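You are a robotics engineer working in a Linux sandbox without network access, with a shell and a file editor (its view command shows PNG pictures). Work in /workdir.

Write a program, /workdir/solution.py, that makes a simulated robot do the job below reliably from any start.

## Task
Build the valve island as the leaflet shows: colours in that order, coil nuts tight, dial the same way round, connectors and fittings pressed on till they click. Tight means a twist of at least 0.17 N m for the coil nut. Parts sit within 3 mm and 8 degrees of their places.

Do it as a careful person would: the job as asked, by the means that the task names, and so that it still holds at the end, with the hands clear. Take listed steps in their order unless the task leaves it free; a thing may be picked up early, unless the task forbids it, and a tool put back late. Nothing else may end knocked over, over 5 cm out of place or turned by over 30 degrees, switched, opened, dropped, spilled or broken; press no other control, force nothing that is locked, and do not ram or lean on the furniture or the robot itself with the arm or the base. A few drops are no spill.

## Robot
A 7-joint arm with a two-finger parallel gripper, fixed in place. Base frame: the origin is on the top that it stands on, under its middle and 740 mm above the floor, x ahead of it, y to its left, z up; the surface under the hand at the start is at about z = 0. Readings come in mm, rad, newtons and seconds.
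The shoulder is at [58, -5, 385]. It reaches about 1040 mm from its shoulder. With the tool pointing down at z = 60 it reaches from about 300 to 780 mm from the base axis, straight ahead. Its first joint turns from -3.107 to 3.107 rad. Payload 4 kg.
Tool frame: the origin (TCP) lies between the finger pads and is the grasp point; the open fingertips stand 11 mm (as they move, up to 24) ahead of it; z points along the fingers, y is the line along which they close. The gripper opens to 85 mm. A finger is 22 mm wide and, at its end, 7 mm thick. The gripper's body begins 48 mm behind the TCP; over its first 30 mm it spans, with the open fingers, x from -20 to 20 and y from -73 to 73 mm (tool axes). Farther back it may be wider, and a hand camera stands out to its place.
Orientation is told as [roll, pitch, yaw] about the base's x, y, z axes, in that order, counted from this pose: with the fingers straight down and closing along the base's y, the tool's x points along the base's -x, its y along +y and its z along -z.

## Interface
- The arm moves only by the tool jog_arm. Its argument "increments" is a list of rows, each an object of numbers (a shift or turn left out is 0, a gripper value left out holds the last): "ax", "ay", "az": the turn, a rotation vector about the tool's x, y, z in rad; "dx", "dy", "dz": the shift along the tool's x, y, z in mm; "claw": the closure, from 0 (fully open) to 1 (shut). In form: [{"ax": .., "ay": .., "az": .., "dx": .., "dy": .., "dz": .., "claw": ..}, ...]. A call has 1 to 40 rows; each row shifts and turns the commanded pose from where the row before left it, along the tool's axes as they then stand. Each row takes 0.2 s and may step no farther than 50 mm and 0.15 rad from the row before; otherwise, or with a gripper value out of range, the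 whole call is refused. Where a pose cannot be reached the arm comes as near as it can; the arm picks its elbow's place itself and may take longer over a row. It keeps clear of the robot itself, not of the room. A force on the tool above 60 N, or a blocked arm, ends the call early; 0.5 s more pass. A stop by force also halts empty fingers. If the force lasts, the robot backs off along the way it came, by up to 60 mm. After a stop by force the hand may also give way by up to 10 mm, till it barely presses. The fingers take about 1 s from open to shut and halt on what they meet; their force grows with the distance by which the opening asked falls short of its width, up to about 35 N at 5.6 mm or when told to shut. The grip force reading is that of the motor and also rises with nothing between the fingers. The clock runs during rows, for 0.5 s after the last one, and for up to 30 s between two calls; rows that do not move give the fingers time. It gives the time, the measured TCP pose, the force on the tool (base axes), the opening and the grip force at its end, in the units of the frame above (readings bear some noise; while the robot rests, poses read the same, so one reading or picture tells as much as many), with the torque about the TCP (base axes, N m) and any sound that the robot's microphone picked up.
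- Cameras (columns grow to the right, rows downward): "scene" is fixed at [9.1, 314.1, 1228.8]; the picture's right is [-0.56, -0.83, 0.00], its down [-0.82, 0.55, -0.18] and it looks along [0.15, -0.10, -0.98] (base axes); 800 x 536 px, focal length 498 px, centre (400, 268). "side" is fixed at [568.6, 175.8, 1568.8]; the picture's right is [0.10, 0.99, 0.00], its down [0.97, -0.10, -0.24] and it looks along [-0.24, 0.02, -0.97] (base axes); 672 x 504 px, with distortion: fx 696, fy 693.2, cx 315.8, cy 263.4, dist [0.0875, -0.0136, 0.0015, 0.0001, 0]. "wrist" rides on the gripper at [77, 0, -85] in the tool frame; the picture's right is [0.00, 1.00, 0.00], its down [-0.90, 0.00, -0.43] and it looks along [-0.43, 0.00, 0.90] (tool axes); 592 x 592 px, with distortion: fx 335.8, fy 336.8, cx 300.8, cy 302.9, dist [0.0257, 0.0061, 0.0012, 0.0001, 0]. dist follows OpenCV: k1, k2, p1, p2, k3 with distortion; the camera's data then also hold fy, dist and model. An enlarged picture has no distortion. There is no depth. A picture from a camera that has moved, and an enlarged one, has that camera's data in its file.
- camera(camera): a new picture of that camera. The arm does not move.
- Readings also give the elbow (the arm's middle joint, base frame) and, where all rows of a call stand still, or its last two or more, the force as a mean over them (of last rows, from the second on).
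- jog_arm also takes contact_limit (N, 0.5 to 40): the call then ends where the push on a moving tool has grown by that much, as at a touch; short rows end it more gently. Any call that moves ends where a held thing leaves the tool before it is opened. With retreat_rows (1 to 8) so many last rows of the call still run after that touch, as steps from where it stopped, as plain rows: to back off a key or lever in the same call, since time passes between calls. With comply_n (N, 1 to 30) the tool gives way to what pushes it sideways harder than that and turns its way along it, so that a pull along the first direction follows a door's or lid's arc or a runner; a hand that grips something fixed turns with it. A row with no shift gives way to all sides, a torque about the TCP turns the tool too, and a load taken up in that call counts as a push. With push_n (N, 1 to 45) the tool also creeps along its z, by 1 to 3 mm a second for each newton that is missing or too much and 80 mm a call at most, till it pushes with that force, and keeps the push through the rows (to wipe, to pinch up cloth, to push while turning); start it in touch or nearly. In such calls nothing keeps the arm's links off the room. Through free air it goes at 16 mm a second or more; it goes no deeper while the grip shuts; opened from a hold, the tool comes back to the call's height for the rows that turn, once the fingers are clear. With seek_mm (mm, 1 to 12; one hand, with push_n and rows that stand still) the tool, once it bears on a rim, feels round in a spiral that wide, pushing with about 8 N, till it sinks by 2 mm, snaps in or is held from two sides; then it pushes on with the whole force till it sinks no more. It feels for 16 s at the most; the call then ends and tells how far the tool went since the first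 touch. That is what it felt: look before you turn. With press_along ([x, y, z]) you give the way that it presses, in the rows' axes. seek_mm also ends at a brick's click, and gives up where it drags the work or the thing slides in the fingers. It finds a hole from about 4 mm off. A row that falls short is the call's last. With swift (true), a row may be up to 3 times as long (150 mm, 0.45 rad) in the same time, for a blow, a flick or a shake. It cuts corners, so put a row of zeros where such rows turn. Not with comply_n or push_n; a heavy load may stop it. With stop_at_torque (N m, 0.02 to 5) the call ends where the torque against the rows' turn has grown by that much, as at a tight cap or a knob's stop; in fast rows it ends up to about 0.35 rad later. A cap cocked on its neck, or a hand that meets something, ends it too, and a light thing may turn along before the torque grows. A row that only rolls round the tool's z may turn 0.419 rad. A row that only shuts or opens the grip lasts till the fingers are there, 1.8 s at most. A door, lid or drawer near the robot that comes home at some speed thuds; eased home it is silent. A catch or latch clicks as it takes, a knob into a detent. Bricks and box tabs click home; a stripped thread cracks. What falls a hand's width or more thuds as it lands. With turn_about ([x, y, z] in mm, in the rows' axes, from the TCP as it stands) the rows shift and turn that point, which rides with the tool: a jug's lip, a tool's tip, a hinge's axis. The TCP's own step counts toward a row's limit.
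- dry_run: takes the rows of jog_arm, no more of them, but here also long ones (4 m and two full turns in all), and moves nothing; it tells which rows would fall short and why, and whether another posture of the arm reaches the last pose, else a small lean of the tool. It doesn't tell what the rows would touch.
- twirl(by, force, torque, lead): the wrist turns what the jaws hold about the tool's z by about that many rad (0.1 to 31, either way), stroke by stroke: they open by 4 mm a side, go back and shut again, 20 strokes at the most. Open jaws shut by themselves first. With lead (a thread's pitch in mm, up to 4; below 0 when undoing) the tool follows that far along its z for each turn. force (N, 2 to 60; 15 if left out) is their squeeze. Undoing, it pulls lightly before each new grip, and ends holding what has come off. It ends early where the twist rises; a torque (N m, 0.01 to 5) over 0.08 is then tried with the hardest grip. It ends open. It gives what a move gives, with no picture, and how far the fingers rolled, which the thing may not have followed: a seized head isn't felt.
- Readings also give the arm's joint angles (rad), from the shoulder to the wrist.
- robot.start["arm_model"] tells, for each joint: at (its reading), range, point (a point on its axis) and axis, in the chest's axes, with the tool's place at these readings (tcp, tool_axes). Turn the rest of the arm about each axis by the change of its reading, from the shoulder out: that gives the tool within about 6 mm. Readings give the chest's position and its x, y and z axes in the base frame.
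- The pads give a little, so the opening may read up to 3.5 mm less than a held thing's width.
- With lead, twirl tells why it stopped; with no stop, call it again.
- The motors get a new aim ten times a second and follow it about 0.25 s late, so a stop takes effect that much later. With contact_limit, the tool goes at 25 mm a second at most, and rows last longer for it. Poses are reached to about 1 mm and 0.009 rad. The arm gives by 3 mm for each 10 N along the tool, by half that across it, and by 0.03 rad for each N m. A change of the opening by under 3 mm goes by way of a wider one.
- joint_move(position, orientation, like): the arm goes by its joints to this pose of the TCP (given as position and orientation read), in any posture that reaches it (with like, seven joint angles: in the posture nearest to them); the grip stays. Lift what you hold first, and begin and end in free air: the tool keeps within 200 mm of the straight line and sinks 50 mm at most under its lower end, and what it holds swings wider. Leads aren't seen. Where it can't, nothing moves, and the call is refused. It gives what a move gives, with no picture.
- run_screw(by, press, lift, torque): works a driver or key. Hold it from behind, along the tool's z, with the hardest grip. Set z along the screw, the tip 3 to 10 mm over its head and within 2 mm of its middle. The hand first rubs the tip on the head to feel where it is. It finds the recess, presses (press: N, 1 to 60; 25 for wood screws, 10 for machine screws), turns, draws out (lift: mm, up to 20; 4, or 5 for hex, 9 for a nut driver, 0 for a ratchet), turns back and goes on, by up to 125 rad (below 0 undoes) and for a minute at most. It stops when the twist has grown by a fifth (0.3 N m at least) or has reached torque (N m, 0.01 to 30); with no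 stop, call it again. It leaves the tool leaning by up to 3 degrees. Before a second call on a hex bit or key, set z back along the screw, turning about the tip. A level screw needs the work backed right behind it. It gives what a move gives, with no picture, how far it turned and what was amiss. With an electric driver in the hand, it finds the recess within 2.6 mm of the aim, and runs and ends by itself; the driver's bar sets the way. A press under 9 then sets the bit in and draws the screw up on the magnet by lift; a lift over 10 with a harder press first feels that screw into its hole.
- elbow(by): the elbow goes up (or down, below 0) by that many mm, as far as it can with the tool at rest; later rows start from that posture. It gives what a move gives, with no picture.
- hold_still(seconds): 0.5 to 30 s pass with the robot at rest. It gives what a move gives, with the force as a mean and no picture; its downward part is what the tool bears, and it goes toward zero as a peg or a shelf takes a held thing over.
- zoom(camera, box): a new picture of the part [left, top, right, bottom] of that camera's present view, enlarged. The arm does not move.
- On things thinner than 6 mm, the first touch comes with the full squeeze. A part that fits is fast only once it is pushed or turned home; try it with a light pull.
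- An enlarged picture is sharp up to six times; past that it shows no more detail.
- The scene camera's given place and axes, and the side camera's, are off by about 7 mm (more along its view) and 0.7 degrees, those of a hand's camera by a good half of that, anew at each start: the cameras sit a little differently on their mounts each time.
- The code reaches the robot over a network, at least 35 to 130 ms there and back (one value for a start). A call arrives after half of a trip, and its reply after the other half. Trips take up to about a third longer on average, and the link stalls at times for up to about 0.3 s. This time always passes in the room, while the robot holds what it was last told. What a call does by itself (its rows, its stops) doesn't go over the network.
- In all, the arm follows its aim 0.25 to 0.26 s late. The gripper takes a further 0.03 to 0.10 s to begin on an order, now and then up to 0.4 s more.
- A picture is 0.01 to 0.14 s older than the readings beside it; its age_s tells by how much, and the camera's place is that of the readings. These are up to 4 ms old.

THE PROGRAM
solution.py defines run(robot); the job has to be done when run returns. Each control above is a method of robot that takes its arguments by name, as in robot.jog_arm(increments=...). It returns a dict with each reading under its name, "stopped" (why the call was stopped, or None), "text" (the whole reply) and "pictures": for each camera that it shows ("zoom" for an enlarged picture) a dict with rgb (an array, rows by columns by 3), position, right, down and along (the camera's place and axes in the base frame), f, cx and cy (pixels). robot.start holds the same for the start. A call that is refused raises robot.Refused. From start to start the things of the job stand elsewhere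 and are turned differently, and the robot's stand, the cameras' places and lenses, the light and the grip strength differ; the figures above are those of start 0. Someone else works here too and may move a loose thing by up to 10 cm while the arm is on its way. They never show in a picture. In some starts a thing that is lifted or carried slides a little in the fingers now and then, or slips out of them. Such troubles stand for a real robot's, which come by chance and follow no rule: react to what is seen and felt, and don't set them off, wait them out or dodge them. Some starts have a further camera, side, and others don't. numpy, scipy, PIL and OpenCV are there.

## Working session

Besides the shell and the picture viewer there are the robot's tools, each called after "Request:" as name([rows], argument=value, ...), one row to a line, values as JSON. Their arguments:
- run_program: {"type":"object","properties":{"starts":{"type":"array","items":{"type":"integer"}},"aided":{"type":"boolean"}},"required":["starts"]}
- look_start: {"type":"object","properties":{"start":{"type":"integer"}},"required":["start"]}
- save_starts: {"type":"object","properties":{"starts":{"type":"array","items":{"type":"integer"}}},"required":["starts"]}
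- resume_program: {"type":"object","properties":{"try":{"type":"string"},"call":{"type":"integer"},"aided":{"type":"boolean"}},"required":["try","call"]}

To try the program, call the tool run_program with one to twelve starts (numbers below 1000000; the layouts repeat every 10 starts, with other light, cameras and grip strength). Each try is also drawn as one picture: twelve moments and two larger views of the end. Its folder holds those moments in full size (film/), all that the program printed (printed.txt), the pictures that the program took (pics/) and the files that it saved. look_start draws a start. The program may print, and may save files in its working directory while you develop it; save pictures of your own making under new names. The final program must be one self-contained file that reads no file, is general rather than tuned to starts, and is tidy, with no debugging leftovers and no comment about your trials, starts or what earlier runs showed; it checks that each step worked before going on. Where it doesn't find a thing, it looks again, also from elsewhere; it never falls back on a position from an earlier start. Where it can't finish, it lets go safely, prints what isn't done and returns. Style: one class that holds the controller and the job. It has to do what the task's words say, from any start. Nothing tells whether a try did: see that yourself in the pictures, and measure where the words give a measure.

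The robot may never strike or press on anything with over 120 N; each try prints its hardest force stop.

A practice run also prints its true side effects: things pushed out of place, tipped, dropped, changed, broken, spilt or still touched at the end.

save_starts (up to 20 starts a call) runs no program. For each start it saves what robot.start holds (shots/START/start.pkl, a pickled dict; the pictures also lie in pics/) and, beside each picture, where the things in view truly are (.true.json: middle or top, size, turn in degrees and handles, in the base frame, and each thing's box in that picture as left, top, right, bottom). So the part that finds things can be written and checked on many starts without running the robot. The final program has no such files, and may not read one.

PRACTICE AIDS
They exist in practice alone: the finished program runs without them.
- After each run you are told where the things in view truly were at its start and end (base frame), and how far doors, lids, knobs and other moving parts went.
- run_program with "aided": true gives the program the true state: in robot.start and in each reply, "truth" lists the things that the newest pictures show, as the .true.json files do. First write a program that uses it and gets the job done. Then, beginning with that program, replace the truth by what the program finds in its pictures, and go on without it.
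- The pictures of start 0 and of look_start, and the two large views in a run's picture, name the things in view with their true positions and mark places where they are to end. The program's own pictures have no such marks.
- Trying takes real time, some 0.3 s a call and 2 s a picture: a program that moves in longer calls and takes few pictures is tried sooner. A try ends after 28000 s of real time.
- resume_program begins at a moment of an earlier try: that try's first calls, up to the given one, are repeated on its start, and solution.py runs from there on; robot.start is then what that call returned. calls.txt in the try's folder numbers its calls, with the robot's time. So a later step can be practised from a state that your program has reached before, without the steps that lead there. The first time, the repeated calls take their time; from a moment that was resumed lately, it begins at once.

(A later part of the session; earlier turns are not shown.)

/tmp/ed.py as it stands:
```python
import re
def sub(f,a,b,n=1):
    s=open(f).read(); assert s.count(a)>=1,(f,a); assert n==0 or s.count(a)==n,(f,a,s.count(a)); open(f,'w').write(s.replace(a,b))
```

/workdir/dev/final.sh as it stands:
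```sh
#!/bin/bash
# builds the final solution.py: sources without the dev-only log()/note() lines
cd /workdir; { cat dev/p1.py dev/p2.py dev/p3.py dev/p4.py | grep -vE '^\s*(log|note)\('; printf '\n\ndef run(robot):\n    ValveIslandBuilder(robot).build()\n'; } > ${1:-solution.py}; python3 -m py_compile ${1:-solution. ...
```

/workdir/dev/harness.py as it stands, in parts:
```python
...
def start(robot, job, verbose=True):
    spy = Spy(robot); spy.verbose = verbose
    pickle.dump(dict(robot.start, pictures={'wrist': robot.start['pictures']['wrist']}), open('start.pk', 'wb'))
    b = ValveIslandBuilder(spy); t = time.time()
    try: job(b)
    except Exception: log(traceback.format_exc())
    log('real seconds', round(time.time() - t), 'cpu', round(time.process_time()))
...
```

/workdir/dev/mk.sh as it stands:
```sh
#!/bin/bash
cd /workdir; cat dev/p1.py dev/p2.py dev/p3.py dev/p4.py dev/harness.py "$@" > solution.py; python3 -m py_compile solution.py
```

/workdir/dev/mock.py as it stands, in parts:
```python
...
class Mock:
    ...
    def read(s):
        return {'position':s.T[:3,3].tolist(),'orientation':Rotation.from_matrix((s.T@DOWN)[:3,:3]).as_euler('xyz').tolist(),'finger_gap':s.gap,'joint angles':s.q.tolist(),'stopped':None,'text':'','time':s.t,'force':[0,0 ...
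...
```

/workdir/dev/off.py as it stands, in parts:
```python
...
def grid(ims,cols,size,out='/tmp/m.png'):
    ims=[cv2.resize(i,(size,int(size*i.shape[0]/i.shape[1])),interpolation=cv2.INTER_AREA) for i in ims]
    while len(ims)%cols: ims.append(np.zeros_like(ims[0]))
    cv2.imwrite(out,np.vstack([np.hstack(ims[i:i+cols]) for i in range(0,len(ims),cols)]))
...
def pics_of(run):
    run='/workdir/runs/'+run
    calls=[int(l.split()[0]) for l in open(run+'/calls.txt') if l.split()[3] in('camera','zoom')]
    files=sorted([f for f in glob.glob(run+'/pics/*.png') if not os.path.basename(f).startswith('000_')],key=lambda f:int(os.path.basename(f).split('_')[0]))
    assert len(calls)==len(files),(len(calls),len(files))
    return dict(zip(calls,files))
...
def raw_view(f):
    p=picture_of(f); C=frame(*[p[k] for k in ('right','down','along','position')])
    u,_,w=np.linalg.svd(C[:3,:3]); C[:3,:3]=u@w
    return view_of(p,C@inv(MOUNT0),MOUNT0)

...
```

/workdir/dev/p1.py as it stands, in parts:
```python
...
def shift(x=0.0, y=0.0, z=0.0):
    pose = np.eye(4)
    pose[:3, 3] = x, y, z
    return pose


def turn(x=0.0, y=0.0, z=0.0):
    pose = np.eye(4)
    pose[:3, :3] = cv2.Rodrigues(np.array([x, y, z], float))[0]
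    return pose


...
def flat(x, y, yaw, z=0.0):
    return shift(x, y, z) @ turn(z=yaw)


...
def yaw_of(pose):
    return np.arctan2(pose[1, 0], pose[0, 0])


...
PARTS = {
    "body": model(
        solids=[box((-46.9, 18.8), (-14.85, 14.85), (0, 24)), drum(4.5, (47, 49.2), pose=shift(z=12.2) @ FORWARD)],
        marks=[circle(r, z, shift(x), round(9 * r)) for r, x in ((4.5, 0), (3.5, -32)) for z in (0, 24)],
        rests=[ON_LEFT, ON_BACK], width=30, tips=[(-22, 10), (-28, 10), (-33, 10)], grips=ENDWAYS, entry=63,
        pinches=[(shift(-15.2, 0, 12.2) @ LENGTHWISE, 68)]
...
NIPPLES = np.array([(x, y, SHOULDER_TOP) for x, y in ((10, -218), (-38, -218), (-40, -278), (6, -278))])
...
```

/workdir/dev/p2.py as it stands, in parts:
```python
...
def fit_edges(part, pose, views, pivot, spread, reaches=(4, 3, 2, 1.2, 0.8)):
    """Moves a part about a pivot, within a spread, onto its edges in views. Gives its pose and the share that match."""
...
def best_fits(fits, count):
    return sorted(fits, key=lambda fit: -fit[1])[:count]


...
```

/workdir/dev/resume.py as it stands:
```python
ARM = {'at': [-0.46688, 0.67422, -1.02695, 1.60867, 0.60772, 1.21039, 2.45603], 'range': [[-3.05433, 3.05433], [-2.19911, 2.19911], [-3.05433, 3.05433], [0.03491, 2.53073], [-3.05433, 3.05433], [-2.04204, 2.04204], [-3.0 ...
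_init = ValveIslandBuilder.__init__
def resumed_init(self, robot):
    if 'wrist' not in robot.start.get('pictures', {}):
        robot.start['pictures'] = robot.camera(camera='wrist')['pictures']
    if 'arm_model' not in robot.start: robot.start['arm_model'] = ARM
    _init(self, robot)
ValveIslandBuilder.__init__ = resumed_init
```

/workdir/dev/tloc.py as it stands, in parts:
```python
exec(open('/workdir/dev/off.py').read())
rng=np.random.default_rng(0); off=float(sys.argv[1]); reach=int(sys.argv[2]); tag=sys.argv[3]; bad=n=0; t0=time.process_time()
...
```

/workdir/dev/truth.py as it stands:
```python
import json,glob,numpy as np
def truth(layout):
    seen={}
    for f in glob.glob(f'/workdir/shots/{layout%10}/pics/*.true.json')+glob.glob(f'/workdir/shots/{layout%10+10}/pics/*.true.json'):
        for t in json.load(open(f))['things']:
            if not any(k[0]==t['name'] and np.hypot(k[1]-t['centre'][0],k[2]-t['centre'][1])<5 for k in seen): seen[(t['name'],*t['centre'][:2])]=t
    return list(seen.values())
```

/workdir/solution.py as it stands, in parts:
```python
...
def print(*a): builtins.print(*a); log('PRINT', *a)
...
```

```bash
cd /workdir; python3 - <<'E'
exec(open('/tmp/ed.py').read())
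sub('dev/harness.py',"pictures={'wrist': robot.start['pictures']['wrist']})","pictures={'wrist': robot.start['pictures'].get('wrist')})")
E
dev/mk.sh dev/resume.py dev/e12.py
```

```text
(no output)
```

Request:
resume_program(try="037_start100", call=291)

```text
start 100: the program ran to its end; ended at 643 s after 50 calls; force stops 0; side effects: none; picture: runs/040_start100/film.png
truly, at the start (base frame, mm): valve body middle [174.0, 583.0, 12.0], turned 109.0 degrees; solenoid coil middle [76.0, 306.0, 15.0], turned -141.0 degrees; valve body middle [519.0, 460.0, 12.0], turned -158.0 degrees; solenoid coil middle [365.0, 431.0, 15.0], turned -114.0 degrees; valve body middle [306.0, 654.0, 12.0], turned 171.0 degrees; solenoid coil middle [218.0, 440.0, 15.0], turned -40.0 degrees; valve body middle [373.0, 524.0, 12.0], turned -28.0 degrees; solenoid coil middle [424.0, 684.0, 15.0], turned 15.0 degrees; coil nut middle [379.0, -239.0, 7.0], turned 104.0 degrees; coil connector middle [178.0, 146.0, 13.0], turned -12.0 degrees; coil nut middle [489.0, -114.0, 7.0], turned -155.0 degrees; coil connector middle [68.0, -192.0, 13.0], turned 30.0 degrees; coil nut middle [222.0, -257.0, 7.0], turned 163.0 degrees; coil connector middle [407.0, -49.0, 13.0], turned -68.0 degrees; coil nut middle [322.0, -290.0, 7.0], turned 68.0 degrees; coil connector middle [157.0, -175.0, 13.0], turned 78.0 degrees
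truly, at the end (base frame, mm): valve body middle [287.0, 310.0, 50.0], turned -90.0 degrees; solenoid coil middle [287.0, 202.0, 77.0], turned -90.0 degrees; valve body middle [287.0, 256.0, 50.0], turned -90.0 degrees; solenoid coil middle [287.0, 256.0, 77.0], turned -90.0 degrees; valve body middle [287.0, 202.0, 50.0], turned -90.0 degrees; solenoid coil middle [287.0, 310.0, 77.0], turned -90.0 degrees; valve body middle [287.0, 148.0, 50.0], turned -90.0 degrees; solenoid coil middle [424.0, 684.0, 15.0], turned 15.0 degrees; coil nut middle [379.0, -239.0, 7.0], turned 104.0 degrees; coil connector middle [416.0, 75.0, 13.0], turned -165.0 degrees; coil nut middle [489.0, -114.0, 7.0], turned -155.0 degrees; coil connector middle [68.0, -192.0, 13.0], turned 30.0 degrees; coil nut middle [222.0, -257.0, 7.0], turned 163.0 degrees; coil connector middle [407.0, -49.0, 13.0], turned -68.0 degrees; coil nut middle [322.0, -290.0, 7.0], turned 68.0 degrees; coil connector middle [157.0, -175.0, 13.0], turned 78.0 degrees
```

```bash
cd /workdir; dev/final.sh; cp solution.py dev/final_041.py; wc -l solution.py; awk 'length>120' solution.py | wc -l; grep -nE 'log\(|note\(|six\(|T0|pickle|open\(|truth|time\.|start [0-9]|trial' solution.py; python3 -m pyflakes solution.py 2>&1 | head; grep -n '#' solution.py | grep -v -- '-----' | cut -c1-150; tail -22 solution.py
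```

```text
1646 solution.py
0
470:    tone = np.log(cv2.GaussianBlur(rgb.astype(np.float32), (0, 0), 0.8) + 6)
631:    return np.hypot(norm((look - side[:4]) / [0.25, 0.13, 0.35, 0.2]), np.log(area / side[4]) / leeway)
python3.13: No module named pyflakes
162:DOWN = turn(y=pi)                       # fingers down, closing along y
165:WRIST_REACH = 243.0, 725.0              # least and greatest distance of the wrist from the shoulder
325:FORWARD = turn(y=-pi / 2)               # z toward the front of the island
328:SLANTS = turn(x=0.6), turn(x=-0.6), turn(y=0.6), turn(y=-0.6)       # of a part that has come to lean on something
391:# The island's frame lies on the table, under the stud of station 1.
394:STACK = [("coil", 0, 24), ("nut", 0, 54), ("connector", -33, 38)]       # on each body: kind, x, height over the deck
404:# The leaflet's frame lies on the table under the middle of its foot. On its page, x runs right and y up.
592:# For each side of a part: warmth, greenness and lightness beside the table's, share of warm pixels, and area in mm^2.
714:SLIDING, LEANING = (5, 5, 0, 0, 0, 0.3), (5, 5, 5, 0.25, 0.25, 0.3)     # spreads for a part that lies flat, or not
715:ROLLING = 0.5, 0.5, 0.05, 0, 0, 0.1                                     # and for a round one between the fingers
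841:HOVER = 60.0                            # how far from a part the hand stops for a look
842:APPROACH = 18.0                         # how far over a stud, plug or nipple a part is brought
843:PICK_PLAY, LEAVE_PLAY = 13.0, 8.0       # how much wider than the part the fingers open
844:GOOD_MATCH = 0.5                        # the share of a part's edges that a picture has to show
845:TWISTS = 0.28, 0.22, 0.19               # N m for a coil nut; the lesser ones serve if the fingers slip round it first
846:LAST_GRIP, HARDEST_PRESS = 34.0, 21.0   # N, on a coil nut and on what is to click
847:PAD_GIVE, FULL_SQUEEZE = 1.4, 5.6       # how far inside a part's width the grip begins; how much farther it is full
849:# Side, distance and turn of the hand from which the manifold's ports are sighted, and how far along their row it aims.
853:# Each round of a search: the turn of its survey, the side from which things are seen, and how unlike they may look.
855:PAGE_SIDE = (-0.45, 0, 0.9)             # whence the leaflet is looked at
856:# Places within easy reach where a part might be set down.
869:        self.aim = self.pose            # the pose that the arm was last told to take
872:        self.mounted = []               # the solids of the manifold and of the parts on it
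873:        self.steps = []                 # the name and the seat of each part that is still to be mounted
874:        self.things = []                # what lies loose
876:        self.load = None                # the held part, its width and its pose in the tool frame
877:        self.fall = None                # the stretch of the way on which a part has left the fingers
878:        self.fallen = set()             # the names of parts that may not stand upright
879:        self.tried = []                 # the tool's poses that have been tried in vain since the last part was taken
1410:        likely = most < 0.75 and (slid - best)[2] @ np.r_[part.middle, 1] < 1       # a part slides down, not up
1413:        if len(part.spins) > len(part.alike):                                       # a dial can also roll
1523:        # A stop by torque ends with a jerk backward, so the last stroke goes on till the fingers slip round the nut.
            self.let_go(self.gap)
        self.travel(over_table(-0.6, 400))

    def build(self):
        try:
            self.take_stock()
            self.make_room()
            while self.steps:
                self.mount_part(*self.steps[0])
                self.steps.pop(0)
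            print("The valve island is built.")
        except (RuntimeError, self.robot.Refused) as trouble:
            left = ", ".join(title(name) for name, _ in self.steps) or "all parts"
            print(f"Stopped: {trouble}. Not mounted: {left}.")
        try:
            self.withdraw()
        except (RuntimeError, self.robot.Refused) as trouble:
            print(f"The hand stays where it is: {trouble}.")


def run(robot):
    ValveIslandBuilder(robot).build()
```

```bash
cd /workdir; python3 - <<'E'
import ast,collections
t=ast.parse(open('solution.py').read())
for f in ast.walk(t):
    if isinstance(f,ast.FunctionDef):
        st={n.id for n in ast.walk(f) if isinstance(n,ast.Name) and isinstance(n.ctx,ast.Store)}|{a.arg for a in f.args.args}
        ld={n.id for n in ast.walk(f) if isinstance(n,ast.Name) and isinstance(n.ctx,ast.Load)}
        if st-ld-{'_','self'}: print(f.name,st-ld-{'_','self'})
ld={n.id for n in ast.walk(t) if isinstance(n,ast.Name) and isinstance(n.ctx,ast.Load)}|{n.attr for n in ast.walk(t) if isinstance(n,ast.Attribute)}
top={n.id for s in t.body if isinstance(s,ast.Assign) for n in ast.walk(s) if isinstance(n,ast.Name) and isinstance(n.ctx,ast.Store)}|{f.name for f in ast.walk(t) if isinstance(f,ast.FunctionDef)}
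print('unused',top-ld)
E
```

```text
unused {'__init__', '_', 'run'}
```

Request:
run_program(starts=[119,120,121,122,123,124,125,126,127,128,129,130])

```text
start 119: the program ran to its end; ended at 1967 s after 1044 calls; force stops 0; side effects: none; picture: runs/041_start119/film.png
truly, at the start (base frame, mm): valve body middle [346.0, 618.0, 12.0], turned 134.0 degrees; solenoid coil middle [462.0, 420.0, 15.0], turned -31.0 degrees; valve body middle [191.0, 603.0, 12.0], turned -13.0 degrees; solenoid coil middle [142.0, 379.0, 15.0], turned 120.0 degrees; valve body middle [262.0, 424.0, 12.0], turned 8.0 degrees; solenoid coil middle [320.0, 429.0, 15.0], turned -5.0 degrees; valve body middle [542.0, 514.0, 12.0], turned 60.0 degrees; solenoid coil middle [314.0, 527.0, 15.0], turned -29.0 degrees; coil nut middle [63.0, -276.0, 7.0], turned 16.0 degrees; coil connector middle [179.0, 148.0, 13.0], turned -128.0 degrees; coil nut middle [402.0, 211.0, 7.0], turned 124.0 degrees; coil connector middle [141.0, -70.0, 13.0], turned 22.0 degrees; coil nut middle [424.0, -118.0, 7.0], turned -134.0 degrees; coil connector middle [310.0, -277.0, 13.0], turned -102.0 degrees; coil nut middle [321.0, -87.0, 7.0], turned -91.0 degrees; coil connector middle [383.0, 9.0, 13.0], turned -9.0 degrees
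truly, at the end (base frame, mm): valve body middle [287.0, 310.0, 50.0], turned -90.0 degrees; solenoid coil middle [287.0, 202.0, 77.0], turned -90.0 degrees; valve body middle [288.0, 256.0, 50.0], turned -90.0 degrees; solenoid coil middle [287.0, 310.0, 77.0], turned -90.0 degrees; valve body middle [288.0, 202.0, 50.0], turned -90.0 degrees; solenoid coil middle [287.0, 256.0, 77.0], turned -90.0 degrees; valve body middle [287.0, 148.0, 50.0], turned -90.0 degrees; solenoid coil middle [287.0, 148.0, 77.0], turned -90.0 degrees; coil nut middle [302.0, 148.0, 99.0], turned 85.0 degrees; coil connector middle [265.0, 256.0, 89.0], turned -90.0 degrees; coil nut middle [302.0, 310.0, 99.0], turned 75.0 degrees; coil connector middle [265.0, 310.0, 89.0], turned -90.0 degrees; coil nut middle [302.0, 202.0, 99.0], turned -139.0 degrees; coil connector middle [265.0, 202.0, 89.0], turned -90.0 degrees; coil nut middle [302.0, 256.0, 99.0], turned -96.0 degrees; coil connector middle [265.0, 148.0, 90.0], turned -90.0 degrees
The valve island is built.

start 120: the program ran to its end; ended at 2161 s after 1091 calls; force stops 0; side effects: none; picture: runs/041_start120/film.png
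truly, at the start (base frame, mm): valve body middle [174.0, 583.0, 12.0], turned 109.0 degrees; solenoid coil middle [76.0, 306.0, 15.0], turned -141.0 degrees; valve body middle [519.0, 459.0, 12.0], turned -158.0 degrees; solenoid coil middle [365.0, 431.0, 15.0], turned -114.0 degrees; valve body middle [306.0, 654.0, 12.0], turned 171.0 degrees; solenoid coil middle [218.0, 440.0, 15.0], turned -40.0 degrees; valve body middle [373.0, 524.0, 12.0], turned -28.0 degrees; solenoid coil middle [424.0, 684.0, 15.0], turned 15.0 degrees; coil nut middle [379.0, -239.0, 7.0], turned 104.0 degrees; coil connector middle [178.0, 146.0, 13.0], turned -12.0 degrees; coil nut middle [489.0, -114.0, 7.0], turned -155.0 degrees; coil connector middle [68.0, -192.0, 13.0], turned 30.0 degrees; coil nut middle [222.0, -257.0, 7.0], turned 163.0 degrees; coil connector middle [407.0, -49.0, 13.0], turned -68.0 degrees; coil nut middle [322.0, -290.0, 7.0], turned 68.0 degrees; coil connector middle [157.0, -175.0, 13.0], turned 78.0 degrees
truly, at the end (base frame, mm): valve body middle [287.0, 310.0, 50.0], turned -90.0 degrees; solenoid coil middle [287.0, 310.0, 77.0], turned -90.0 degrees; valve body middle [287.0, 256.0, 50.0], turned -91.0 degrees; solenoid coil middle [288.0, 256.0, 77.0], turned -91.0 degrees; valve body middle [287.0, 202.0, 50.0], turned -90.0 degrees; solenoid coil middle [287.0, 202.0, 77.0], turned -90.0 degrees; valve body middle [287.0, 148.0, 50.0], turned -90.0 degrees; solenoid coil middle [287.0, 148.0, 77.0], turned -90.0 degrees; coil nut middle [302.0, 256.0, 99.0], turned 119.0 degrees; coil connector middle [266.0, 310.0, 90.0], turned -90.0 degrees; coil nut middle [302.0, 310.0, 99.0], turned 177.0 degrees; coil connector middle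 [265.0, 148.0, 89.0], turned -90.0 degrees; coil nut middle [302.0, 202.0, 99.0], turned -152.0 degrees; coil connector middle [266.0, 256.0, 89.0], turned -90.0 degrees; coil nut middle [302.0, 148.0, 99.0], turned 98.0 degrees; coil connector middle [265.0, 202.0, 90.0], turned -90.0 degrees
The valve island is built.

start 121: the program ran to its end; ended at 1946 s after 981 calls; force stops 0; side effects: none; picture: runs/041_start121/film.png
truly, at the start (base frame, mm): valve body middle [373.0, 597.0, 12.0], turned 51.0 degrees; solenoid coil middle [477.0, 467.0, 15.0], turned 96.0 degrees; valve body middle [271.0, 647.0, 12.0], turned -174.0 degrees; solenoid coil middle [250.0, 409.0, 15.0], turned -45.0 degrees; valve body middle [133.0, 429.0, 12.0], turned -152.0 degrees; solenoid coil middle [317.0, 323.0, 15.0], turned 85.0 degrees; valve body middle [413.0, 178.0, 12.0], turned 111.0 degrees; solenoid coil middle [369.0, 438.0, 15.0], turned 76.0 degrees; coil nut middle [168.0, -311.0, 7.0], turned -113.0 degrees; coil connector middle [463.0, -438.0, 13.0], turned -63.0 degrees; coil nut middle [447.0, -222.0, 7.0], turned 135.0 degrees; coil connector middle [448.0, 3.0, 13.0], turned -91.0 degrees; coil nut middle [260.0, -196.0, 7.0], turned 133.0 degrees; coil connector middle [385.0, -266.0, 13.0], turned 114.0 degrees; coil nut middle [376.0, -324.0, 7.0], turned -31.0 degrees; coil connector middle [147.0, -501.0, 13.0], turned -95.0 degrees
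truly, at the end (base frame, mm): valve body middle [287.0, 210.0, 50.0], turned -90.0 degrees; solenoid coil middle [287.0, 48.0, 77.0], turned -90.0 degrees; valve body middle [287.0, 156.0, 50.0], turned -90.0 degrees; solenoid coil middle [287.0, 156.0, 77.0], turned -90.0 degrees; valve body middle [287.0, 102.0, 50.0], turned -90.0 degrees; solenoid coil middle [287.0, 210.0, 77.0], turned -90.0 degrees; valve body middle [287.0, 48.0, 50.0], turned -90.0 degrees; solenoid coil middle [287.0, 102.0, 77.0], turned -90.0 degrees; coil nut middle [302.0, 156.0, 99.0], turned -56.0 degrees; coil connector middle [265.0, 48.0, 90.0], turned -90.0 degrees; coil nut middle [302.0, 48.0, 99.0], turned 149.0 degrees; coil connector middle [265.0, 210.0, 89.0], turned -90.0 degrees; coil nut middle [302.0, 210.0, 99.0], turned 158.0 degrees; coil connector middle [265.0, 156.0, 90.0], turned -90.0 degrees; coil nut middle [302.0, 102.0, 99.0], turned -2.0 degrees; coil connector middle [265.0, 102.0, 89.0], turned -90.0 degrees
red body: it is no longer where it was seen
The valve island is built.

start 122: the program ran to its end; ended at 2153 s after 1115 calls; force stops 0; side effects: none; picture: runs/041_start122/film.png
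truly, at the start (base frame, mm): valve body middle [135.0, 571.0, 12.0], turned -140.0 degrees; solenoid coil middle [377.0, 400.0, 15.0], turned -92.0 degrees; valve body middle [374.0, 489.0, 12.0], turned 57.0 degrees; solenoid coil middle [179.0, 403.0, 15.0], turned 6.0 degrees; valve body middle [208.0, 649.0, 12.0], turned -83.0 degrees; solenoid coil middle [559.0, 639.0, 15.0], turned 104.0 degrees; valve body middle [529.0, 447.0, 12.0], turned -50.0 degrees; solenoid coil middle [386.0, 197.0, 15.0], turned 72.0 degrees; coil nut middle [250.0, -146.0, 7.0], turned -127.0 degrees; coil connector middle [363.0, -226.0, 13.0], turned 16.0 degrees; coil nut middle [456.0, -271.0, 7.0], turned -129.0 degrees; coil connector middle [547.0, -243.0, 13.0], turned -93.0 degrees; coil nut middle [250.0, -208.0, 7.0], turned -76.0 degrees; coil connector middle [378.0, 108.0, 13.0], turned -3.0 degrees; coil nut middle [115.0, -276.0, 7.0], turned -43.0 degrees; coil connector middle [145.0, -33.0, 13.0], turned -30.0 degrees
truly, at the end (base frame, mm): valve body middle [287.0, 310.0, 50.0], turned -90.0 degrees; solenoid coil middle [287.0, 256.0, 77.0], turned -90.0 degrees; valve body middle [287.0, 256.0, 50.0], turned -90.0 degrees; solenoid coil middle [287.0, 202.0, 77.0], turned -90.0 degrees; valve body middle [287.0, 202.0, 50.0], turned -90.0 degrees; solenoid coil middle [287.0, 148.0, 77.0], turned -90.0 degrees; valve body middle [287.0, 148.0, 50.0], turned -90.0 degrees; solenoid coil middle [287.0, 310.0, 77.0], turned -90.0 degrees; coil nut middle [302.0, 310.0, 99.0], turned -146.0 degrees; coil connector middle [265.0, 202.0, 89.0], turned -90.0 degrees; coil nut middle [302.0, 148.0, 99.0], turned -120.0 degrees; coil connector middle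 [265.0, 149.0, 89.0], turned -90.0 degrees; coil nut middle [302.0, 256.0, 99.0], turned -54.0 degrees; coil connector middle [265.0, 256.0, 89.0], turned -90.0 degrees; coil connector middle [265.0, 310.0, 89.0], turned -90.0 degrees; bronze silencer middle [264.0, 92.0, 59.0], turned -92.0 degrees
The valve island is built.

start 123: the program ran to its end; ended at 2751 s after 1482 calls; force stops 0; side effects: none; picture: runs/041_start123/film.png
truly, at the start (base frame, mm): valve body middle [199.0, 392.0, 12.0], turned 133.0 degrees; solenoid coil middle [247.0, 291.0, 15.0], turned -74.0 degrees; valve body middle [386.0, 63.0, 12.0], turned -42.0 degrees; solenoid coil middle [192.0, 71.0, 15.0], turned -175.0 degrees; valve body middle [133.0, 248.0, 12.0], turned 173.0 degrees; solenoid coil middle [406.0, -101.0, 15.0], turned 147.0 degrees; valve body middle [342.0, 190.0, 12.0], turned 43.0 degrees; solenoid coil middle [458.0, 361.0, 15.0], turned 20.0 degrees; coil nut middle [421.0, -223.0, 7.0], turned -54.0 degrees; coil connector middle [395.0, -313.0, 13.0], turned 6.0 degrees; coil nut middle [163.0, -497.0, 7.0], turned 102.0 degrees; coil connector middle [384.0, -559.0, 13.0], turned 138.0 degrees; coil nut middle [160.0, -290.0, 7.0], turned -49.0 degrees; coil connector middle [333.0, -383.0, 13.0], turned -111.0 degrees; coil nut middle [470.0, -392.0, 7.0], turned 23.0 degrees; coil connector middle [323.0, -638.0, 13.0], turned 3.0 degrees
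truly, at the end (base frame, mm): valve body middle [287.0, 10.0, 50.0], turned -90.0 degrees; solenoid coil middle [287.0, -44.0, 77.0], turned -90.0 degrees; valve body middle [287.0, -44.0, 50.0], turned 90.0 degrees; solenoid coil middle [287.0, -98.0, 77.0], turned -90.0 degrees; valve body middle [287.0, -98.0, 50.0], turned -90.0 degrees; solenoid coil middle [287.0, 10.0, 77.0], turned -90.0 degrees; valve body middle [287.0, -152.0, 50.0], turned -90.0 degrees; solenoid coil middle [287.0, -152.0, 77.0], turned -90.0 degrees; coil nut middle [302.0, 10.0, 99.0], turned -27.0 degrees; coil connector middle [265.0, -44.0, 89.0], turned -90.0 degrees; coil nut middle [302.0, -152.0, 99.0], turned 84.0 degrees; coil connector middle [265.0, -98.0, 89.0], turned -90.0 degrees; coil nut middle [302.0, -44.0, 99.0], turned 12.0 degrees; coil connector middle [265.0, 10.0, 89.0], turned -90.0 degrees; coil nut middle [302.0, -98.0, 99.0], turned 9.0 degrees; coil connector middle [265.0, -152.0, 90.0], turned -90.0 degrees
red body: it slipped out of the fingers
red body: it lies badly in the fingers
yellow body: it lies badly in the fingers
coil: it slipped out of the fingers
nut: it slipped out of the fingers
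nut: it slipped out of the fingers
nut: the fingers did not close on it
connector: it is no longer where it was seen
cap: it slipped out of the fingers
The valve island is built.

start 124: the program ran to its end; ended at 2010 s after 1017 calls; force stops 0; side effects: none; picture: runs/041_start124/film.png
truly, at the start (base frame, mm): valve body middle [241.0, 381.0, 12.0], turned 27.0 degrees; solenoid coil middle [158.0, 293.0, 15.0], turned 79.0 degrees; valve body middle [410.0, 257.0, 12.0], turned -167.0 degrees; solenoid coil middle [145.0, 473.0, 15.0], turned 73.0 degrees; valve body middle [281.0, 530.0, 12.0], turned 16.0 degrees; solenoid coil middle [396.0, 421.0, 15.0], turned -159.0 degrees; valve body middle [505.0, 519.0, 12.0], turned -171.0 degrees; solenoid coil middle [335.0, 334.0, 15.0], turned 125.0 degrees; coil nut middle [390.0, -33.0, 7.0], turned 97.0 degrees; coil connector middle [573.0, -219.0, 13.0], turned -54.0 degrees; coil nut middle [383.0, -116.0, 7.0], turned 163.0 degrees; coil connector middle [388.0, 42.0, 13.0], turned 74.0 degrees; coil nut middle [173.0, -309.0, 7.0], turned -89.0 degrees; coil connector middle [558.0, -371.0, 13.0], turned 129.0 degrees; coil nut middle [262.0, -377.0, 7.0], turned 36.0 degrees; coil connector middle [381.0, -193.0, 13.0], turned -61.0 degrees
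truly, at the end (base frame, mm): valve body middle [287.0, 210.0, 50.0], turned -90.0 degrees; solenoid coil middle [287.0, 210.0, 77.0], turned -90.0 degrees; valve body middle [287.0, 156.0, 50.0], turned -90.0 degrees; solenoid coil middle [287.0, 48.0, 77.0], turned -90.0 degrees; valve body middle [287.0, 102.0, 50.0], turned -90.0 degrees; solenoid coil middle [287.0, 102.0, 77.0], turned -90.0 degrees; valve body middle [288.0, 48.0, 50.0], turned -90.0 degrees; solenoid coil middle [287.0, 156.0, 77.0], turned -90.0 degrees; coil nut middle [302.0, 210.0, 99.0], turned 82.0 degrees; coil connector middle [265.0, 48.0, 90.0], turned -90.0 degrees; coil nut middle [302.0, 156.0, 99.0], turned 161.0 degrees; coil connector middle [265.0, 209.0, 90.0], turned -89.0 degrees; coil nut middle [302.0, 102.0, 99.0], turned -61.0 degrees; coil connector middle [265.0, 102.0, 89.0], turned -90.0 degrees; coil nut middle [302.0, 48.0, 99.0], turned 80.0 degrees; coil connector middle [265.0, 156.0, 89.0], turned -90.0 degrees
The valve island is built.

start 125: the program ran to its end; ended at 1942 s after 1023 calls; force stops 0; side effects: none; picture: runs/041_start125/film.png
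truly, at the start (base frame, mm): valve body middle [111.0, 525.0, 12.0], turned -78.0 degrees; solenoid coil middle [246.0, 516.0, 15.0], turned 9.0 degrees; valve body middle [373.0, 409.0, 12.0], turned -42.0 degrees; solenoid coil middle [482.0, 501.0, 15.0], turned -155.0 degrees; valve body middle [443.0, 257.0, 12.0], turned 31.0 degrees; solenoid coil middle [370.0, 75.0, 15.0], turned -175.0 degrees; valve body middle [14.0, 363.0, 12.0], turned -31.0 degrees; solenoid coil middle [247.0, 383.0, 15.0], turned 119.0 degrees; coil nut middle [325.0, -459.0, 7.0], turned -172.0 degrees; coil connector middle [254.0, -219.0, 13.0], turned -6.0 degrees; coil nut middle [209.0, -127.0, 7.0], turned 149.0 degrees; coil connector middle [503.0, -484.0, 13.0], turned -65.0 degrees; coil nut middle [388.0, -392.0, 7.0], turned 132.0 degrees; coil connector middle [159.0, -431.0, 13.0], turned 176.0 degrees; coil nut middle [307.0, -235.0, 7.0], turned -35.0 degrees; coil connector middle [363.0, -256.0, 13.0], turned -24.0 degrees
truly, at the end (base frame, mm): valve body middle [287.0, 160.0, 50.0], turned -92.0 degrees; solenoid coil middle [287.0, 52.0, 77.0], turned -90.0 degrees; valve body middle [287.0, 106.0, 50.0], turned -90.0 degrees; solenoid coil middle [287.0, -2.0, 77.0], turned -90.0 degrees; valve body middle [287.0, 52.0, 50.0], turned -90.0 degrees; solenoid coil middle [287.0, 160.0, 77.0], turned -92.0 degrees; valve body middle [287.0, -2.0, 50.0], turned -90.0 degrees; solenoid coil middle [288.0, 106.0, 77.0], turned -90.0 degrees; coil nut middle [302.0, 106.0, 99.0], turned -132.0 degrees; coil connector middle [265.0, 161.0, 89.0], turned -90.0 degrees; coil nut middle [302.0, 52.0, 99.0], turned 129.0 degrees; coil connector middle [265.0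, -2.0, 90.0], turned -90.0 degrees; coil nut middle [302.0, -2.0, 99.0], turned 153.0 degrees; coil connector middle [265.0, 52.0, 89.0], turned -90.0 degrees; coil nut middle [302.0, 160.0, 99.0], turned -11.0 degrees; coil connector middle [266.0, 106.0, 89.0], turned -90.0 degrees
The valve island is built.

start 126: the program ran to its end; ended at 2197 s after 1118 calls; force stops 0; side effects: none; picture: runs/041_start126/film.png
truly, at the start (base frame, mm): valve body middle [155.0, 518.0, 12.0], turned 129.0 degrees; solenoid coil middle [406.0, -20.0, 15.0], turned 84.0 degrees; valve body middle [407.0, 92.0, 12.0], turned 61.0 degrees; solenoid coil middle [91.0, 242.0, 15.0], turned -50.0 degrees; valve body middle [308.0, 442.0, 12.0], turned 64.0 degrees; solenoid coil middle [198.0, 370.0, 15.0], turned 116.0 degrees; valve body middle [609.0, 272.0, 12.0], turned 83.0 degrees; solenoid coil middle [321.0, 235.0, 15.0], turned 156.0 degrees; coil nut middle [363.0, -359.0, 7.0], turned 140.0 degrees; coil connector middle [415.0, -358.0, 13.0], turned 48.0 degrees; coil nut middle [153.0, -183.0, 7.0], turned 18.0 degrees; coil connector middle [514.0, -408.0, 13.0], turned -101.0 degrees; coil nut middle [273.0, -453.0, 7.0], turned 111.0 degrees; coil connector middle [111.0, -326.0, 13.0], turned -68.0 degrees; coil nut middle [120.0, -390.0, 7.0], turned 85.0 degrees; coil connector middle [409.0, -482.0, 13.0], turned -124.0 degrees
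truly, at the end (base frame, mm): valve body middle [287.0, 110.0, 50.0], turned -90.0 degrees; solenoid coil middle [287.0, 110.0, 77.0], turned -90.0 degrees; valve body middle [287.0, 56.0, 50.0], turned -90.0 degrees; solenoid coil middle [287.0, 2.0, 77.0], turned -90.0 degrees; valve body middle [287.0, 2.0, 50.0], turned -90.0 degrees; solenoid coil middle [287.0, -52.0, 77.0], turned -90.0 degrees; valve body middle [287.0, -52.0, 50.0], turned -90.0 degrees; solenoid coil middle [287.0, 56.0, 77.0], turned -90.0 degrees; coil nut middle [302.0, 110.0, 99.0], turned 169.0 degrees; coil connector middle [265.0, 110.0, 90.0], turned -90.0 degrees; coil nut middle [302.0, 56.0, 99.0], turned 0.0 degrees; coil connector middle [265.0, 1.0, 89.0], turned -90.0 degrees; coil nut middle [302.0, -52.0, 99.0], turned 171.0 degrees; coil connector middle [265.0, 56.0, 89.0], turned -90.0 degrees; coil nut middle [302.0, 2.0, 99.0], turned 142.0 degrees; coil connector middle [266.0, -52.0, 89.0], turned -90.0 degrees
blue body: it lies badly in the fingers
blue body: it lies badly in the fingers
green body: it lies badly in the fingers
nut: it is no longer where it was seen
The valve island is built.

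start 127: the program ran to its end; ended at 1963 s after 1046 calls; force stops 0; side effects: none; picture: runs/041_start127/film.png
truly, at the start (base frame, mm): valve body middle [162.0, 609.0, 12.0], turned -40.0 degrees; solenoid coil middle [185.0, 409.0, 15.0], turned 160.0 degrees; valve body middle [159.0, 249.0, 12.0], turned 24.0 degrees; solenoid coil middle [290.0, 680.0, 15.0], turned -114.0 degrees; valve body middle [403.0, 611.0, 12.0], turned -95.0 degrees; solenoid coil middle [455.0, 537.0, 15.0], turned 6.0 degrees; valve body middle [322.0, 496.0, 12.0], turned -61.0 degrees; solenoid coil middle [428.0, 345.0, 15.0], turned 174.0 degrees; coil nut middle [258.0, -221.0, 7.0], turned -125.0 degrees; coil connector middle [416.0, 270.0, 13.0], turned -79.0 degrees; coil nut middle [278.0, -103.0, 7.0], turned -59.0 degrees; coil connector middle [505.0, -252.0, 13.0], turned -35.0 degrees; coil nut middle [567.0, -105.0, 7.0], turned 120.0 degrees; coil connector middle [286.0, -166.0, 13.0], turned -114.0 degrees; coil nut middle [347.0, -225.0, 7.0], turned 31.0 degrees; coil connector middle [456.0, -134.0, 13.0], turned -157.0 degrees
truly, at the end (base frame, mm): valve body middle [287.0, 310.0, 50.0], turned -90.0 degrees; solenoid coil middle [287.0, 256.0, 77.0], turned -90.0 degrees; valve body middle [287.0, 256.0, 50.0], turned -90.0 degrees; solenoid coil middle [287.0, 148.0, 77.0], turned -90.0 degrees; valve body middle [288.0, 202.0, 50.0], turned -90.0 degrees; solenoid coil middle [287.0, 202.0, 77.0], turned -90.0 degrees; valve body middle [287.0, 148.0, 50.0], turned -90.0 degrees; solenoid coil middle [287.0, 310.0, 77.0], turned -90.0 degrees; coil nut middle [302.0, 202.0, 99.0], turned -96.0 degrees; coil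 connector middle [266.0, 310.0, 89.0], turned -90.0 degrees; coil nut middle [302.0, 310.0, 99.0], turned -76.0 degrees; coil connector middle [265.0, 148.0, 89.0], turned -90.0 degrees; coil nut middle [302.0, 256.0, 99.0], turned -136.0 degrees; coil connector middle [265.0, 256.0, 89.0], turned -90.0 degrees; coil nut middle [302.0, 148.0, 99.0], turned 59.0 degrees; coil connector middle [265.0, 202.0, 90.0], turned -90.0 degrees
The valve island is built.

start 128: the program ran to its end; ended at 1891 s after 1002 calls; force stops 0; side effects: none; picture: runs/041_start128/film.png
truly, at the start (base frame, mm): valve body middle [533.0, 447.0, 12.0], turned -149.0 degrees; solenoid coil middle [428.0, 115.0, 15.0], turned -41.0 degrees; valve body middle [441.0, 368.0, 12.0], turned 60.0 degrees; solenoid coil middle [184.0, 300.0, 15.0], turned 132.0 degrees; valve body middle [157.0, 395.0, 12.0], turned -52.0 degrees; solenoid coil middle [331.0, 503.0, 15.0], turned -7.0 degrees; valve body middle [299.0, 399.0, 12.0], turned 153.0 degrees; solenoid coil middle [361.0, 651.0, 15.0], turned -120.0 degrees; coil nut middle [122.0, -268.0, 7.0], turned 59.0 degrees; coil connector middle [373.0, -252.0, 13.0], turned -126.0 degrees; coil nut middle [397.0, -162.0, 7.0], turned -177.0 degrees; coil connector middle [393.0, -90.0, 13.0], turned 155.0 degrees; coil nut middle [452.0, -377.0, 7.0], turned -173.0 degrees; coil connector middle [293.0, -254.0, 13.0], turned -143.0 degrees; coil nut middle [466.0, -292.0, 7.0], turned -116.0 degrees; coil connector middle [43.0, -171.0, 13.0], turned 125.0 degrees
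truly, at the end (base frame, mm): valve body middle [288.0, 210.0, 50.0], turned -90.0 degrees; solenoid coil middle [287.0, 210.0, 77.0], turned -90.0 degrees; valve body middle [287.0, 156.0, 50.0], turned -90.0 degrees; solenoid coil middle [287.0, 156.0, 77.0], turned -90.0 degrees; valve body middle [287.0, 102.0, 50.0], turned -90.0 degrees; solenoid coil middle [287.0, 102.0, 77.0], turned -90.0 degrees; valve body middle [287.0, 48.0, 50.0], turned -90.0 degrees; solenoid coil middle [287.0, 48.0, 77.0], turned -90.0 degrees; coil nut middle [302.0, 156.0, 99.0], turned 117.0 degrees; coil connector middle [265.0, 48.0, 89.0], turned -90.0 degrees; coil nut middle [302.0, 210.0, 99.0], turned -164.0 degrees; coil connector middle [265.0, 210.0, 90.0], turned -90.0 degrees; coil nut middle [302.0, 48.0, 99.0], turned -145.0 degrees; coil connector middle [265.0, 102.0, 89.0], turned -90.0 degrees; coil nut middle [302.0, 102.0, 99.0], turned -102.0 degrees; coil connector middle [265.0, 156.0, 90.0], turned -90.0 degrees
coil: it is no longer where it was seen
The valve island is built.

start 129: the program ran to its end; ended at 2446 s after 1233 calls; force stops 0; side effects: none; picture: runs/041_start129/film.png
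truly, at the start (base frame, mm): valve body middle [346.0, 618.0, 12.0], turned 134.0 degrees; solenoid coil middle [462.0, 420.0, 15.0], turned -31.0 degrees; valve body middle [191.0, 603.0, 12.0], turned -13.0 degrees; solenoid coil middle [142.0, 379.0, 15.0], turned 120.0 degrees; valve body middle [262.0, 425.0, 12.0], turned 8.0 degrees; solenoid coil middle [319.0, 429.0, 15.0], turned -5.0 degrees; valve body middle [542.0, 514.0, 12.0], turned 60.0 degrees; solenoid coil middle [314.0, 527.0, 15.0], turned -29.0 degrees; coil nut middle [63.0, -276.0, 7.0], turned 16.0 degrees; coil connector middle [179.0, 148.0, 13.0], turned -127.0 degrees; coil nut middle [401.0, 211.0, 7.0], turned 124.0 degrees; coil connector middle [141.0, -70.0, 13.0], turned 22.0 degrees; coil nut middle [424.0, -118.0, 7.0], turned -134.0 degrees; coil connector middle [310.0, -277.0, 13.0], turned -102.0 degrees; coil nut middle [321.0, -87.0, 7.0], turned -91.0 degrees; coil connector middle [383.0, 9.0, 13.0], turned -9.0 degrees
truly, at the end (base frame, mm): valve body middle [287.0, 310.0, 50.0], turned -90.0 degrees; solenoid coil middle [287.0, 202.0, 77.0], turned -90.0 degrees; valve body middle [288.0, 256.0, 50.0], turned -90.0 degrees; solenoid coil middle [288.0, 310.0, 77.0], turned -90.0 degrees; valve body middle [287.0, 202.0, 50.0], turned -90.0 degrees; solenoid coil middle [287.0, 256.0, 77.0], turned -90.0 degrees; valve body middle [287.0, 148.0, 50.0], turned -90.0 degrees; solenoid coil middle [287.0, 148.0, 77.0], turned -90.0 degrees; coil nut middle [302.0, 148.0, 99.0], turned 83.0 degrees; coil connector middle [265.0, 202.0, 89.0], turned -90.0 degrees; coil nut middle [302.0, 310.0, 99.0], turned 79.0 degrees; coil connector middle [265.0, 256.0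, 90.0], turned -90.0 degrees; coil nut middle [302.0, 202.0, 99.0], turned -139.0 degrees; coil connector middle [266.0, 310.0, 90.0], turned -90.0 degrees; coil nut middle [302.0, 256.0, 99.0], turned -98.0 degrees; coil connector middle [265.0, 148.0, 90.0], turned -90.0 degrees
red body: it slipped out of the fingers
yellow body: it slipped out of the fingers
yellow body: it is no longer where it was seen
connector: it slipped out of the fingers
The valve island is built.

start 130: the program ran to its end; ended at 2030 s after 1081 calls; force stops 0; side effects: none; picture: runs/041_start130/film.png
truly, at the start (base frame, mm): valve body middle [174.0, 583.0, 12.0], turned 109.0 degrees; solenoid coil middle [76.0, 306.0, 15.0], turned -141.0 degrees; valve body middle [519.0, 459.0, 12.0], turned -158.0 degrees; solenoid coil middle [365.0, 431.0, 15.0], turned -114.0 degrees; valve body middle [306.0, 654.0, 12.0], turned 171.0 degrees; solenoid coil middle [218.0, 440.0, 15.0], turned -40.0 degrees; valve body middle [373.0, 524.0, 12.0], turned -28.0 degrees; solenoid coil middle [424.0, 684.0, 15.0], turned 15.0 degrees; coil nut middle [379.0, -239.0, 7.0], turned 104.0 degrees; coil connector middle [178.0, 146.0, 13.0], turned -12.0 degrees; coil nut middle [489.0, -114.0, 7.0], turned -155.0 degrees; coil connector middle [68.0, -192.0, 13.0], turned 30.0 degrees; coil nut middle [222.0, -257.0, 7.0], turned 163.0 degrees; coil connector middle [407.0, -49.0, 13.0], turned -68.0 degrees; coil nut middle [322.0, -290.0, 7.0], turned 68.0 degrees; coil connector middle [157.0, -175.0, 13.0], turned 78.0 degrees
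truly, at the end (base frame, mm): valve body middle [288.0, 310.0, 50.0], turned -90.0 degrees; solenoid coil middle [287.0, 310.0, 77.0], turned -90.0 degrees; valve body middle [288.0, 256.0, 50.0], turned -90.0 degrees; solenoid coil middle [287.0, 256.0, 77.0], turned -90.0 degrees; valve body middle [287.0, 202.0, 50.0], turned -90.0 degrees; solenoid coil middle [287.0, 202.0, 77.0], turned -90.0 degrees; valve body middle [287.0, 148.0, 50.0], turned -90.0 degrees; solenoid coil middle [287.0, 148.0, 77.0], turned -90.0 degrees; coil nut middle [302.0, 256.0, 99.0], turned 120.0 degrees; coil connector middle [265.0, 309.0, 90.0], turned -90.0 degrees; coil nut middle [302.0, 310.0, 99.0], turned 177.0 degrees; coil connector middle [265.0, 148.0, 89.0], turned -90.0 degrees; coil nut middle [302.0, 148.0, 99.0], turned -151.0 degrees; coil connector middle [265.0, 256.0, 89.0], turned -90.0 degrees; coil nut middle [302.0, 202.0, 99.0], turned 97.0 degrees; coil connector middle [265.0, 202.0, 89.0], turned -90.0 degrees
yellow body: it is no longer where it was seen
The valve island is built.
```

```bash
cd /workdir; python3 - <<'E'
exec(open('/workdir/dev/off.py').read())
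ims=[]
for s in range(119,131):
    P=pics_of(f'041_start{s}'); im=cv2.imread(P[max(P)])
    im=(255*(im/255)**0.7).astype(np.uint8); cv2.putText(im,str(s),(5,50),0,1.6,(0,255,255),3); ims.append(im)
grid(ims,6,240)
E
ls runs/041_start122/film; ls runs/041_start123/pics | sed -n 30,75p | tr '\n' ' '
```

```text
00_0s.png
01_65s.png
02_134s.png
03_217s.png
04_353s.png
05_549s.png
06_753s.png
07_978s.png
08_1206s.png
09_1487s.png
10_1832s.png
11_2153s.png
050_zoom.png 053_zoom.json 053_zoom.png 060_wrist.json 060_wrist.png 064_wrist.json 064_wrist.png 067_wrist.json 067_wrist.png 071_wrist.json 071_wrist.png 074_wrist.json 074_wrist.png 078_wrist.json 078_wrist.png 081_wrist.json 081_wrist.png 085_wrist.json 085_wrist.png 088_wrist.json 088_wrist.png 092_wrist.json 092_wrist.png 095_wrist.json 095_wrist.png 1001_wrist.json 1001_wrist.png 1004_wrist.json 1004_wrist.png 1005_zoom.json 1005_zoom.png 1008_zoom.json 1008_zoom.png 100_wrist.json 100_wrist.png 1015_zoom.json 1015_zoom.png 1018_zoom.json 1018_zoom.png 101_zoom.json 101_zoom.png 1027_wrist.json 1027_wrist.png 1028_zoom.json 1028_zoom.png 1031_zoom.json 
```

View /tmp/m.png

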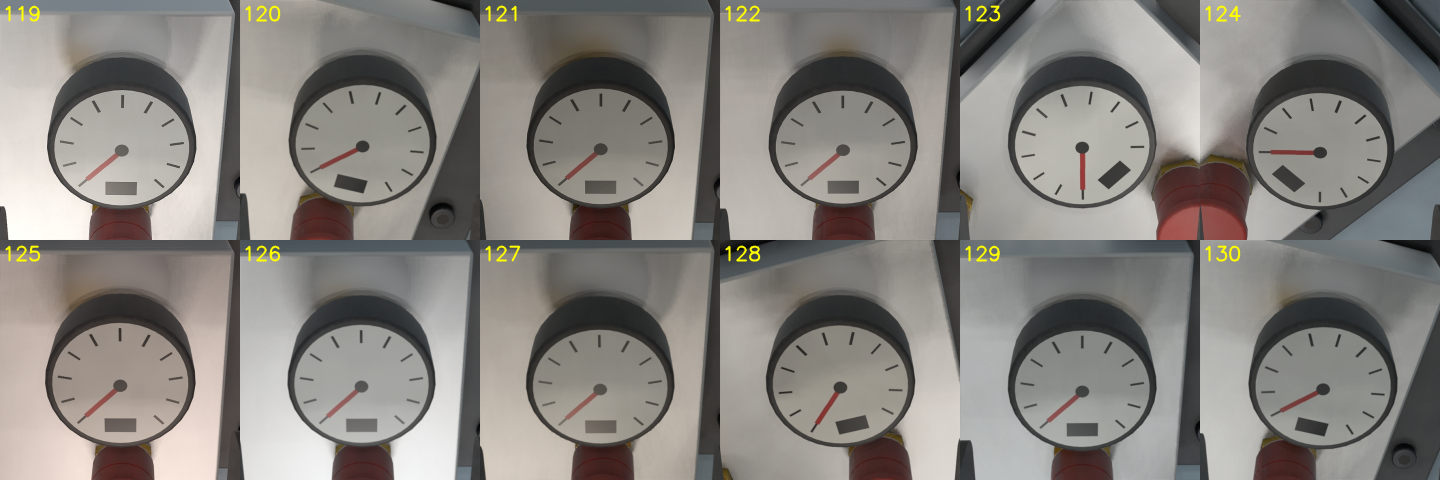

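```bash
cd /workdir; python3 - <<'E'
exec(open('/workdir/dev/off.py').read())
Y=[310,210,310,10,210,160,110,310,210,310]
for s in range(119,131):
    P=pics_of(f'041_start{s}'); v=raw_view(P[max(P)]); seat=flat(302,Y[s%10],0)@shift(*NIPPLES[3])
    p,sh=best_fits([fit_edges(PARTS['gauge'],seat@turn(z=w),[v],seat,(4,4,0.1,0,0,0.1),(6,4,3,2,1.2,0.8)) for w in (0,-.15,.15)],1)[0]
    print(s,'dial',round(np.degrees(yaw_of(p)),1),round(sh,2),end=' | ')
print()
P=pics_of('041_start123'); ims=[]
for c,f in P.items():
    if 'zoom' in f:
        im=cv2.imread(f); m=im[150:450,150:450].astype(float)
        if ((m[...,2]>1.8*m[...,1])&(m[...,2]>1.8*m[...,0])).mean()>0.25 and c<330:
            im=(255*(im/255)**0.6).astype(np.uint8); cv2.putText(im,str(c),(5,50),0,1.6,(0,255,255),3); ims.append(im)
print(len(ims)); grid(ims[:20],5,300)
P=pics_of('041_start122'); ks=sorted(P); w=[k for k in ks if 'wrist' in P[k]]
a=cv2.imread('runs/041_start122/film/10_1832s.png'); print(a.shape)
E
```

```text
119 dial -0.5 0.85 | 120 dial -5.8 0.52 | 121 dial 0.1 0.85 | 122 dial 0.3 0.86 | 123 dial 0.6 0.81 | 124 dial 0.2 0.83 | 125 dial -6.4 0.59 | 126 dial 0.2 0.84 | 127 dial 0.5 0.78 | 128 dial -4.8 0.63 | 129 dial -1.6 0.65 | 130 dial 1.5 0.73 | 
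23
(400, 640, 3)
```

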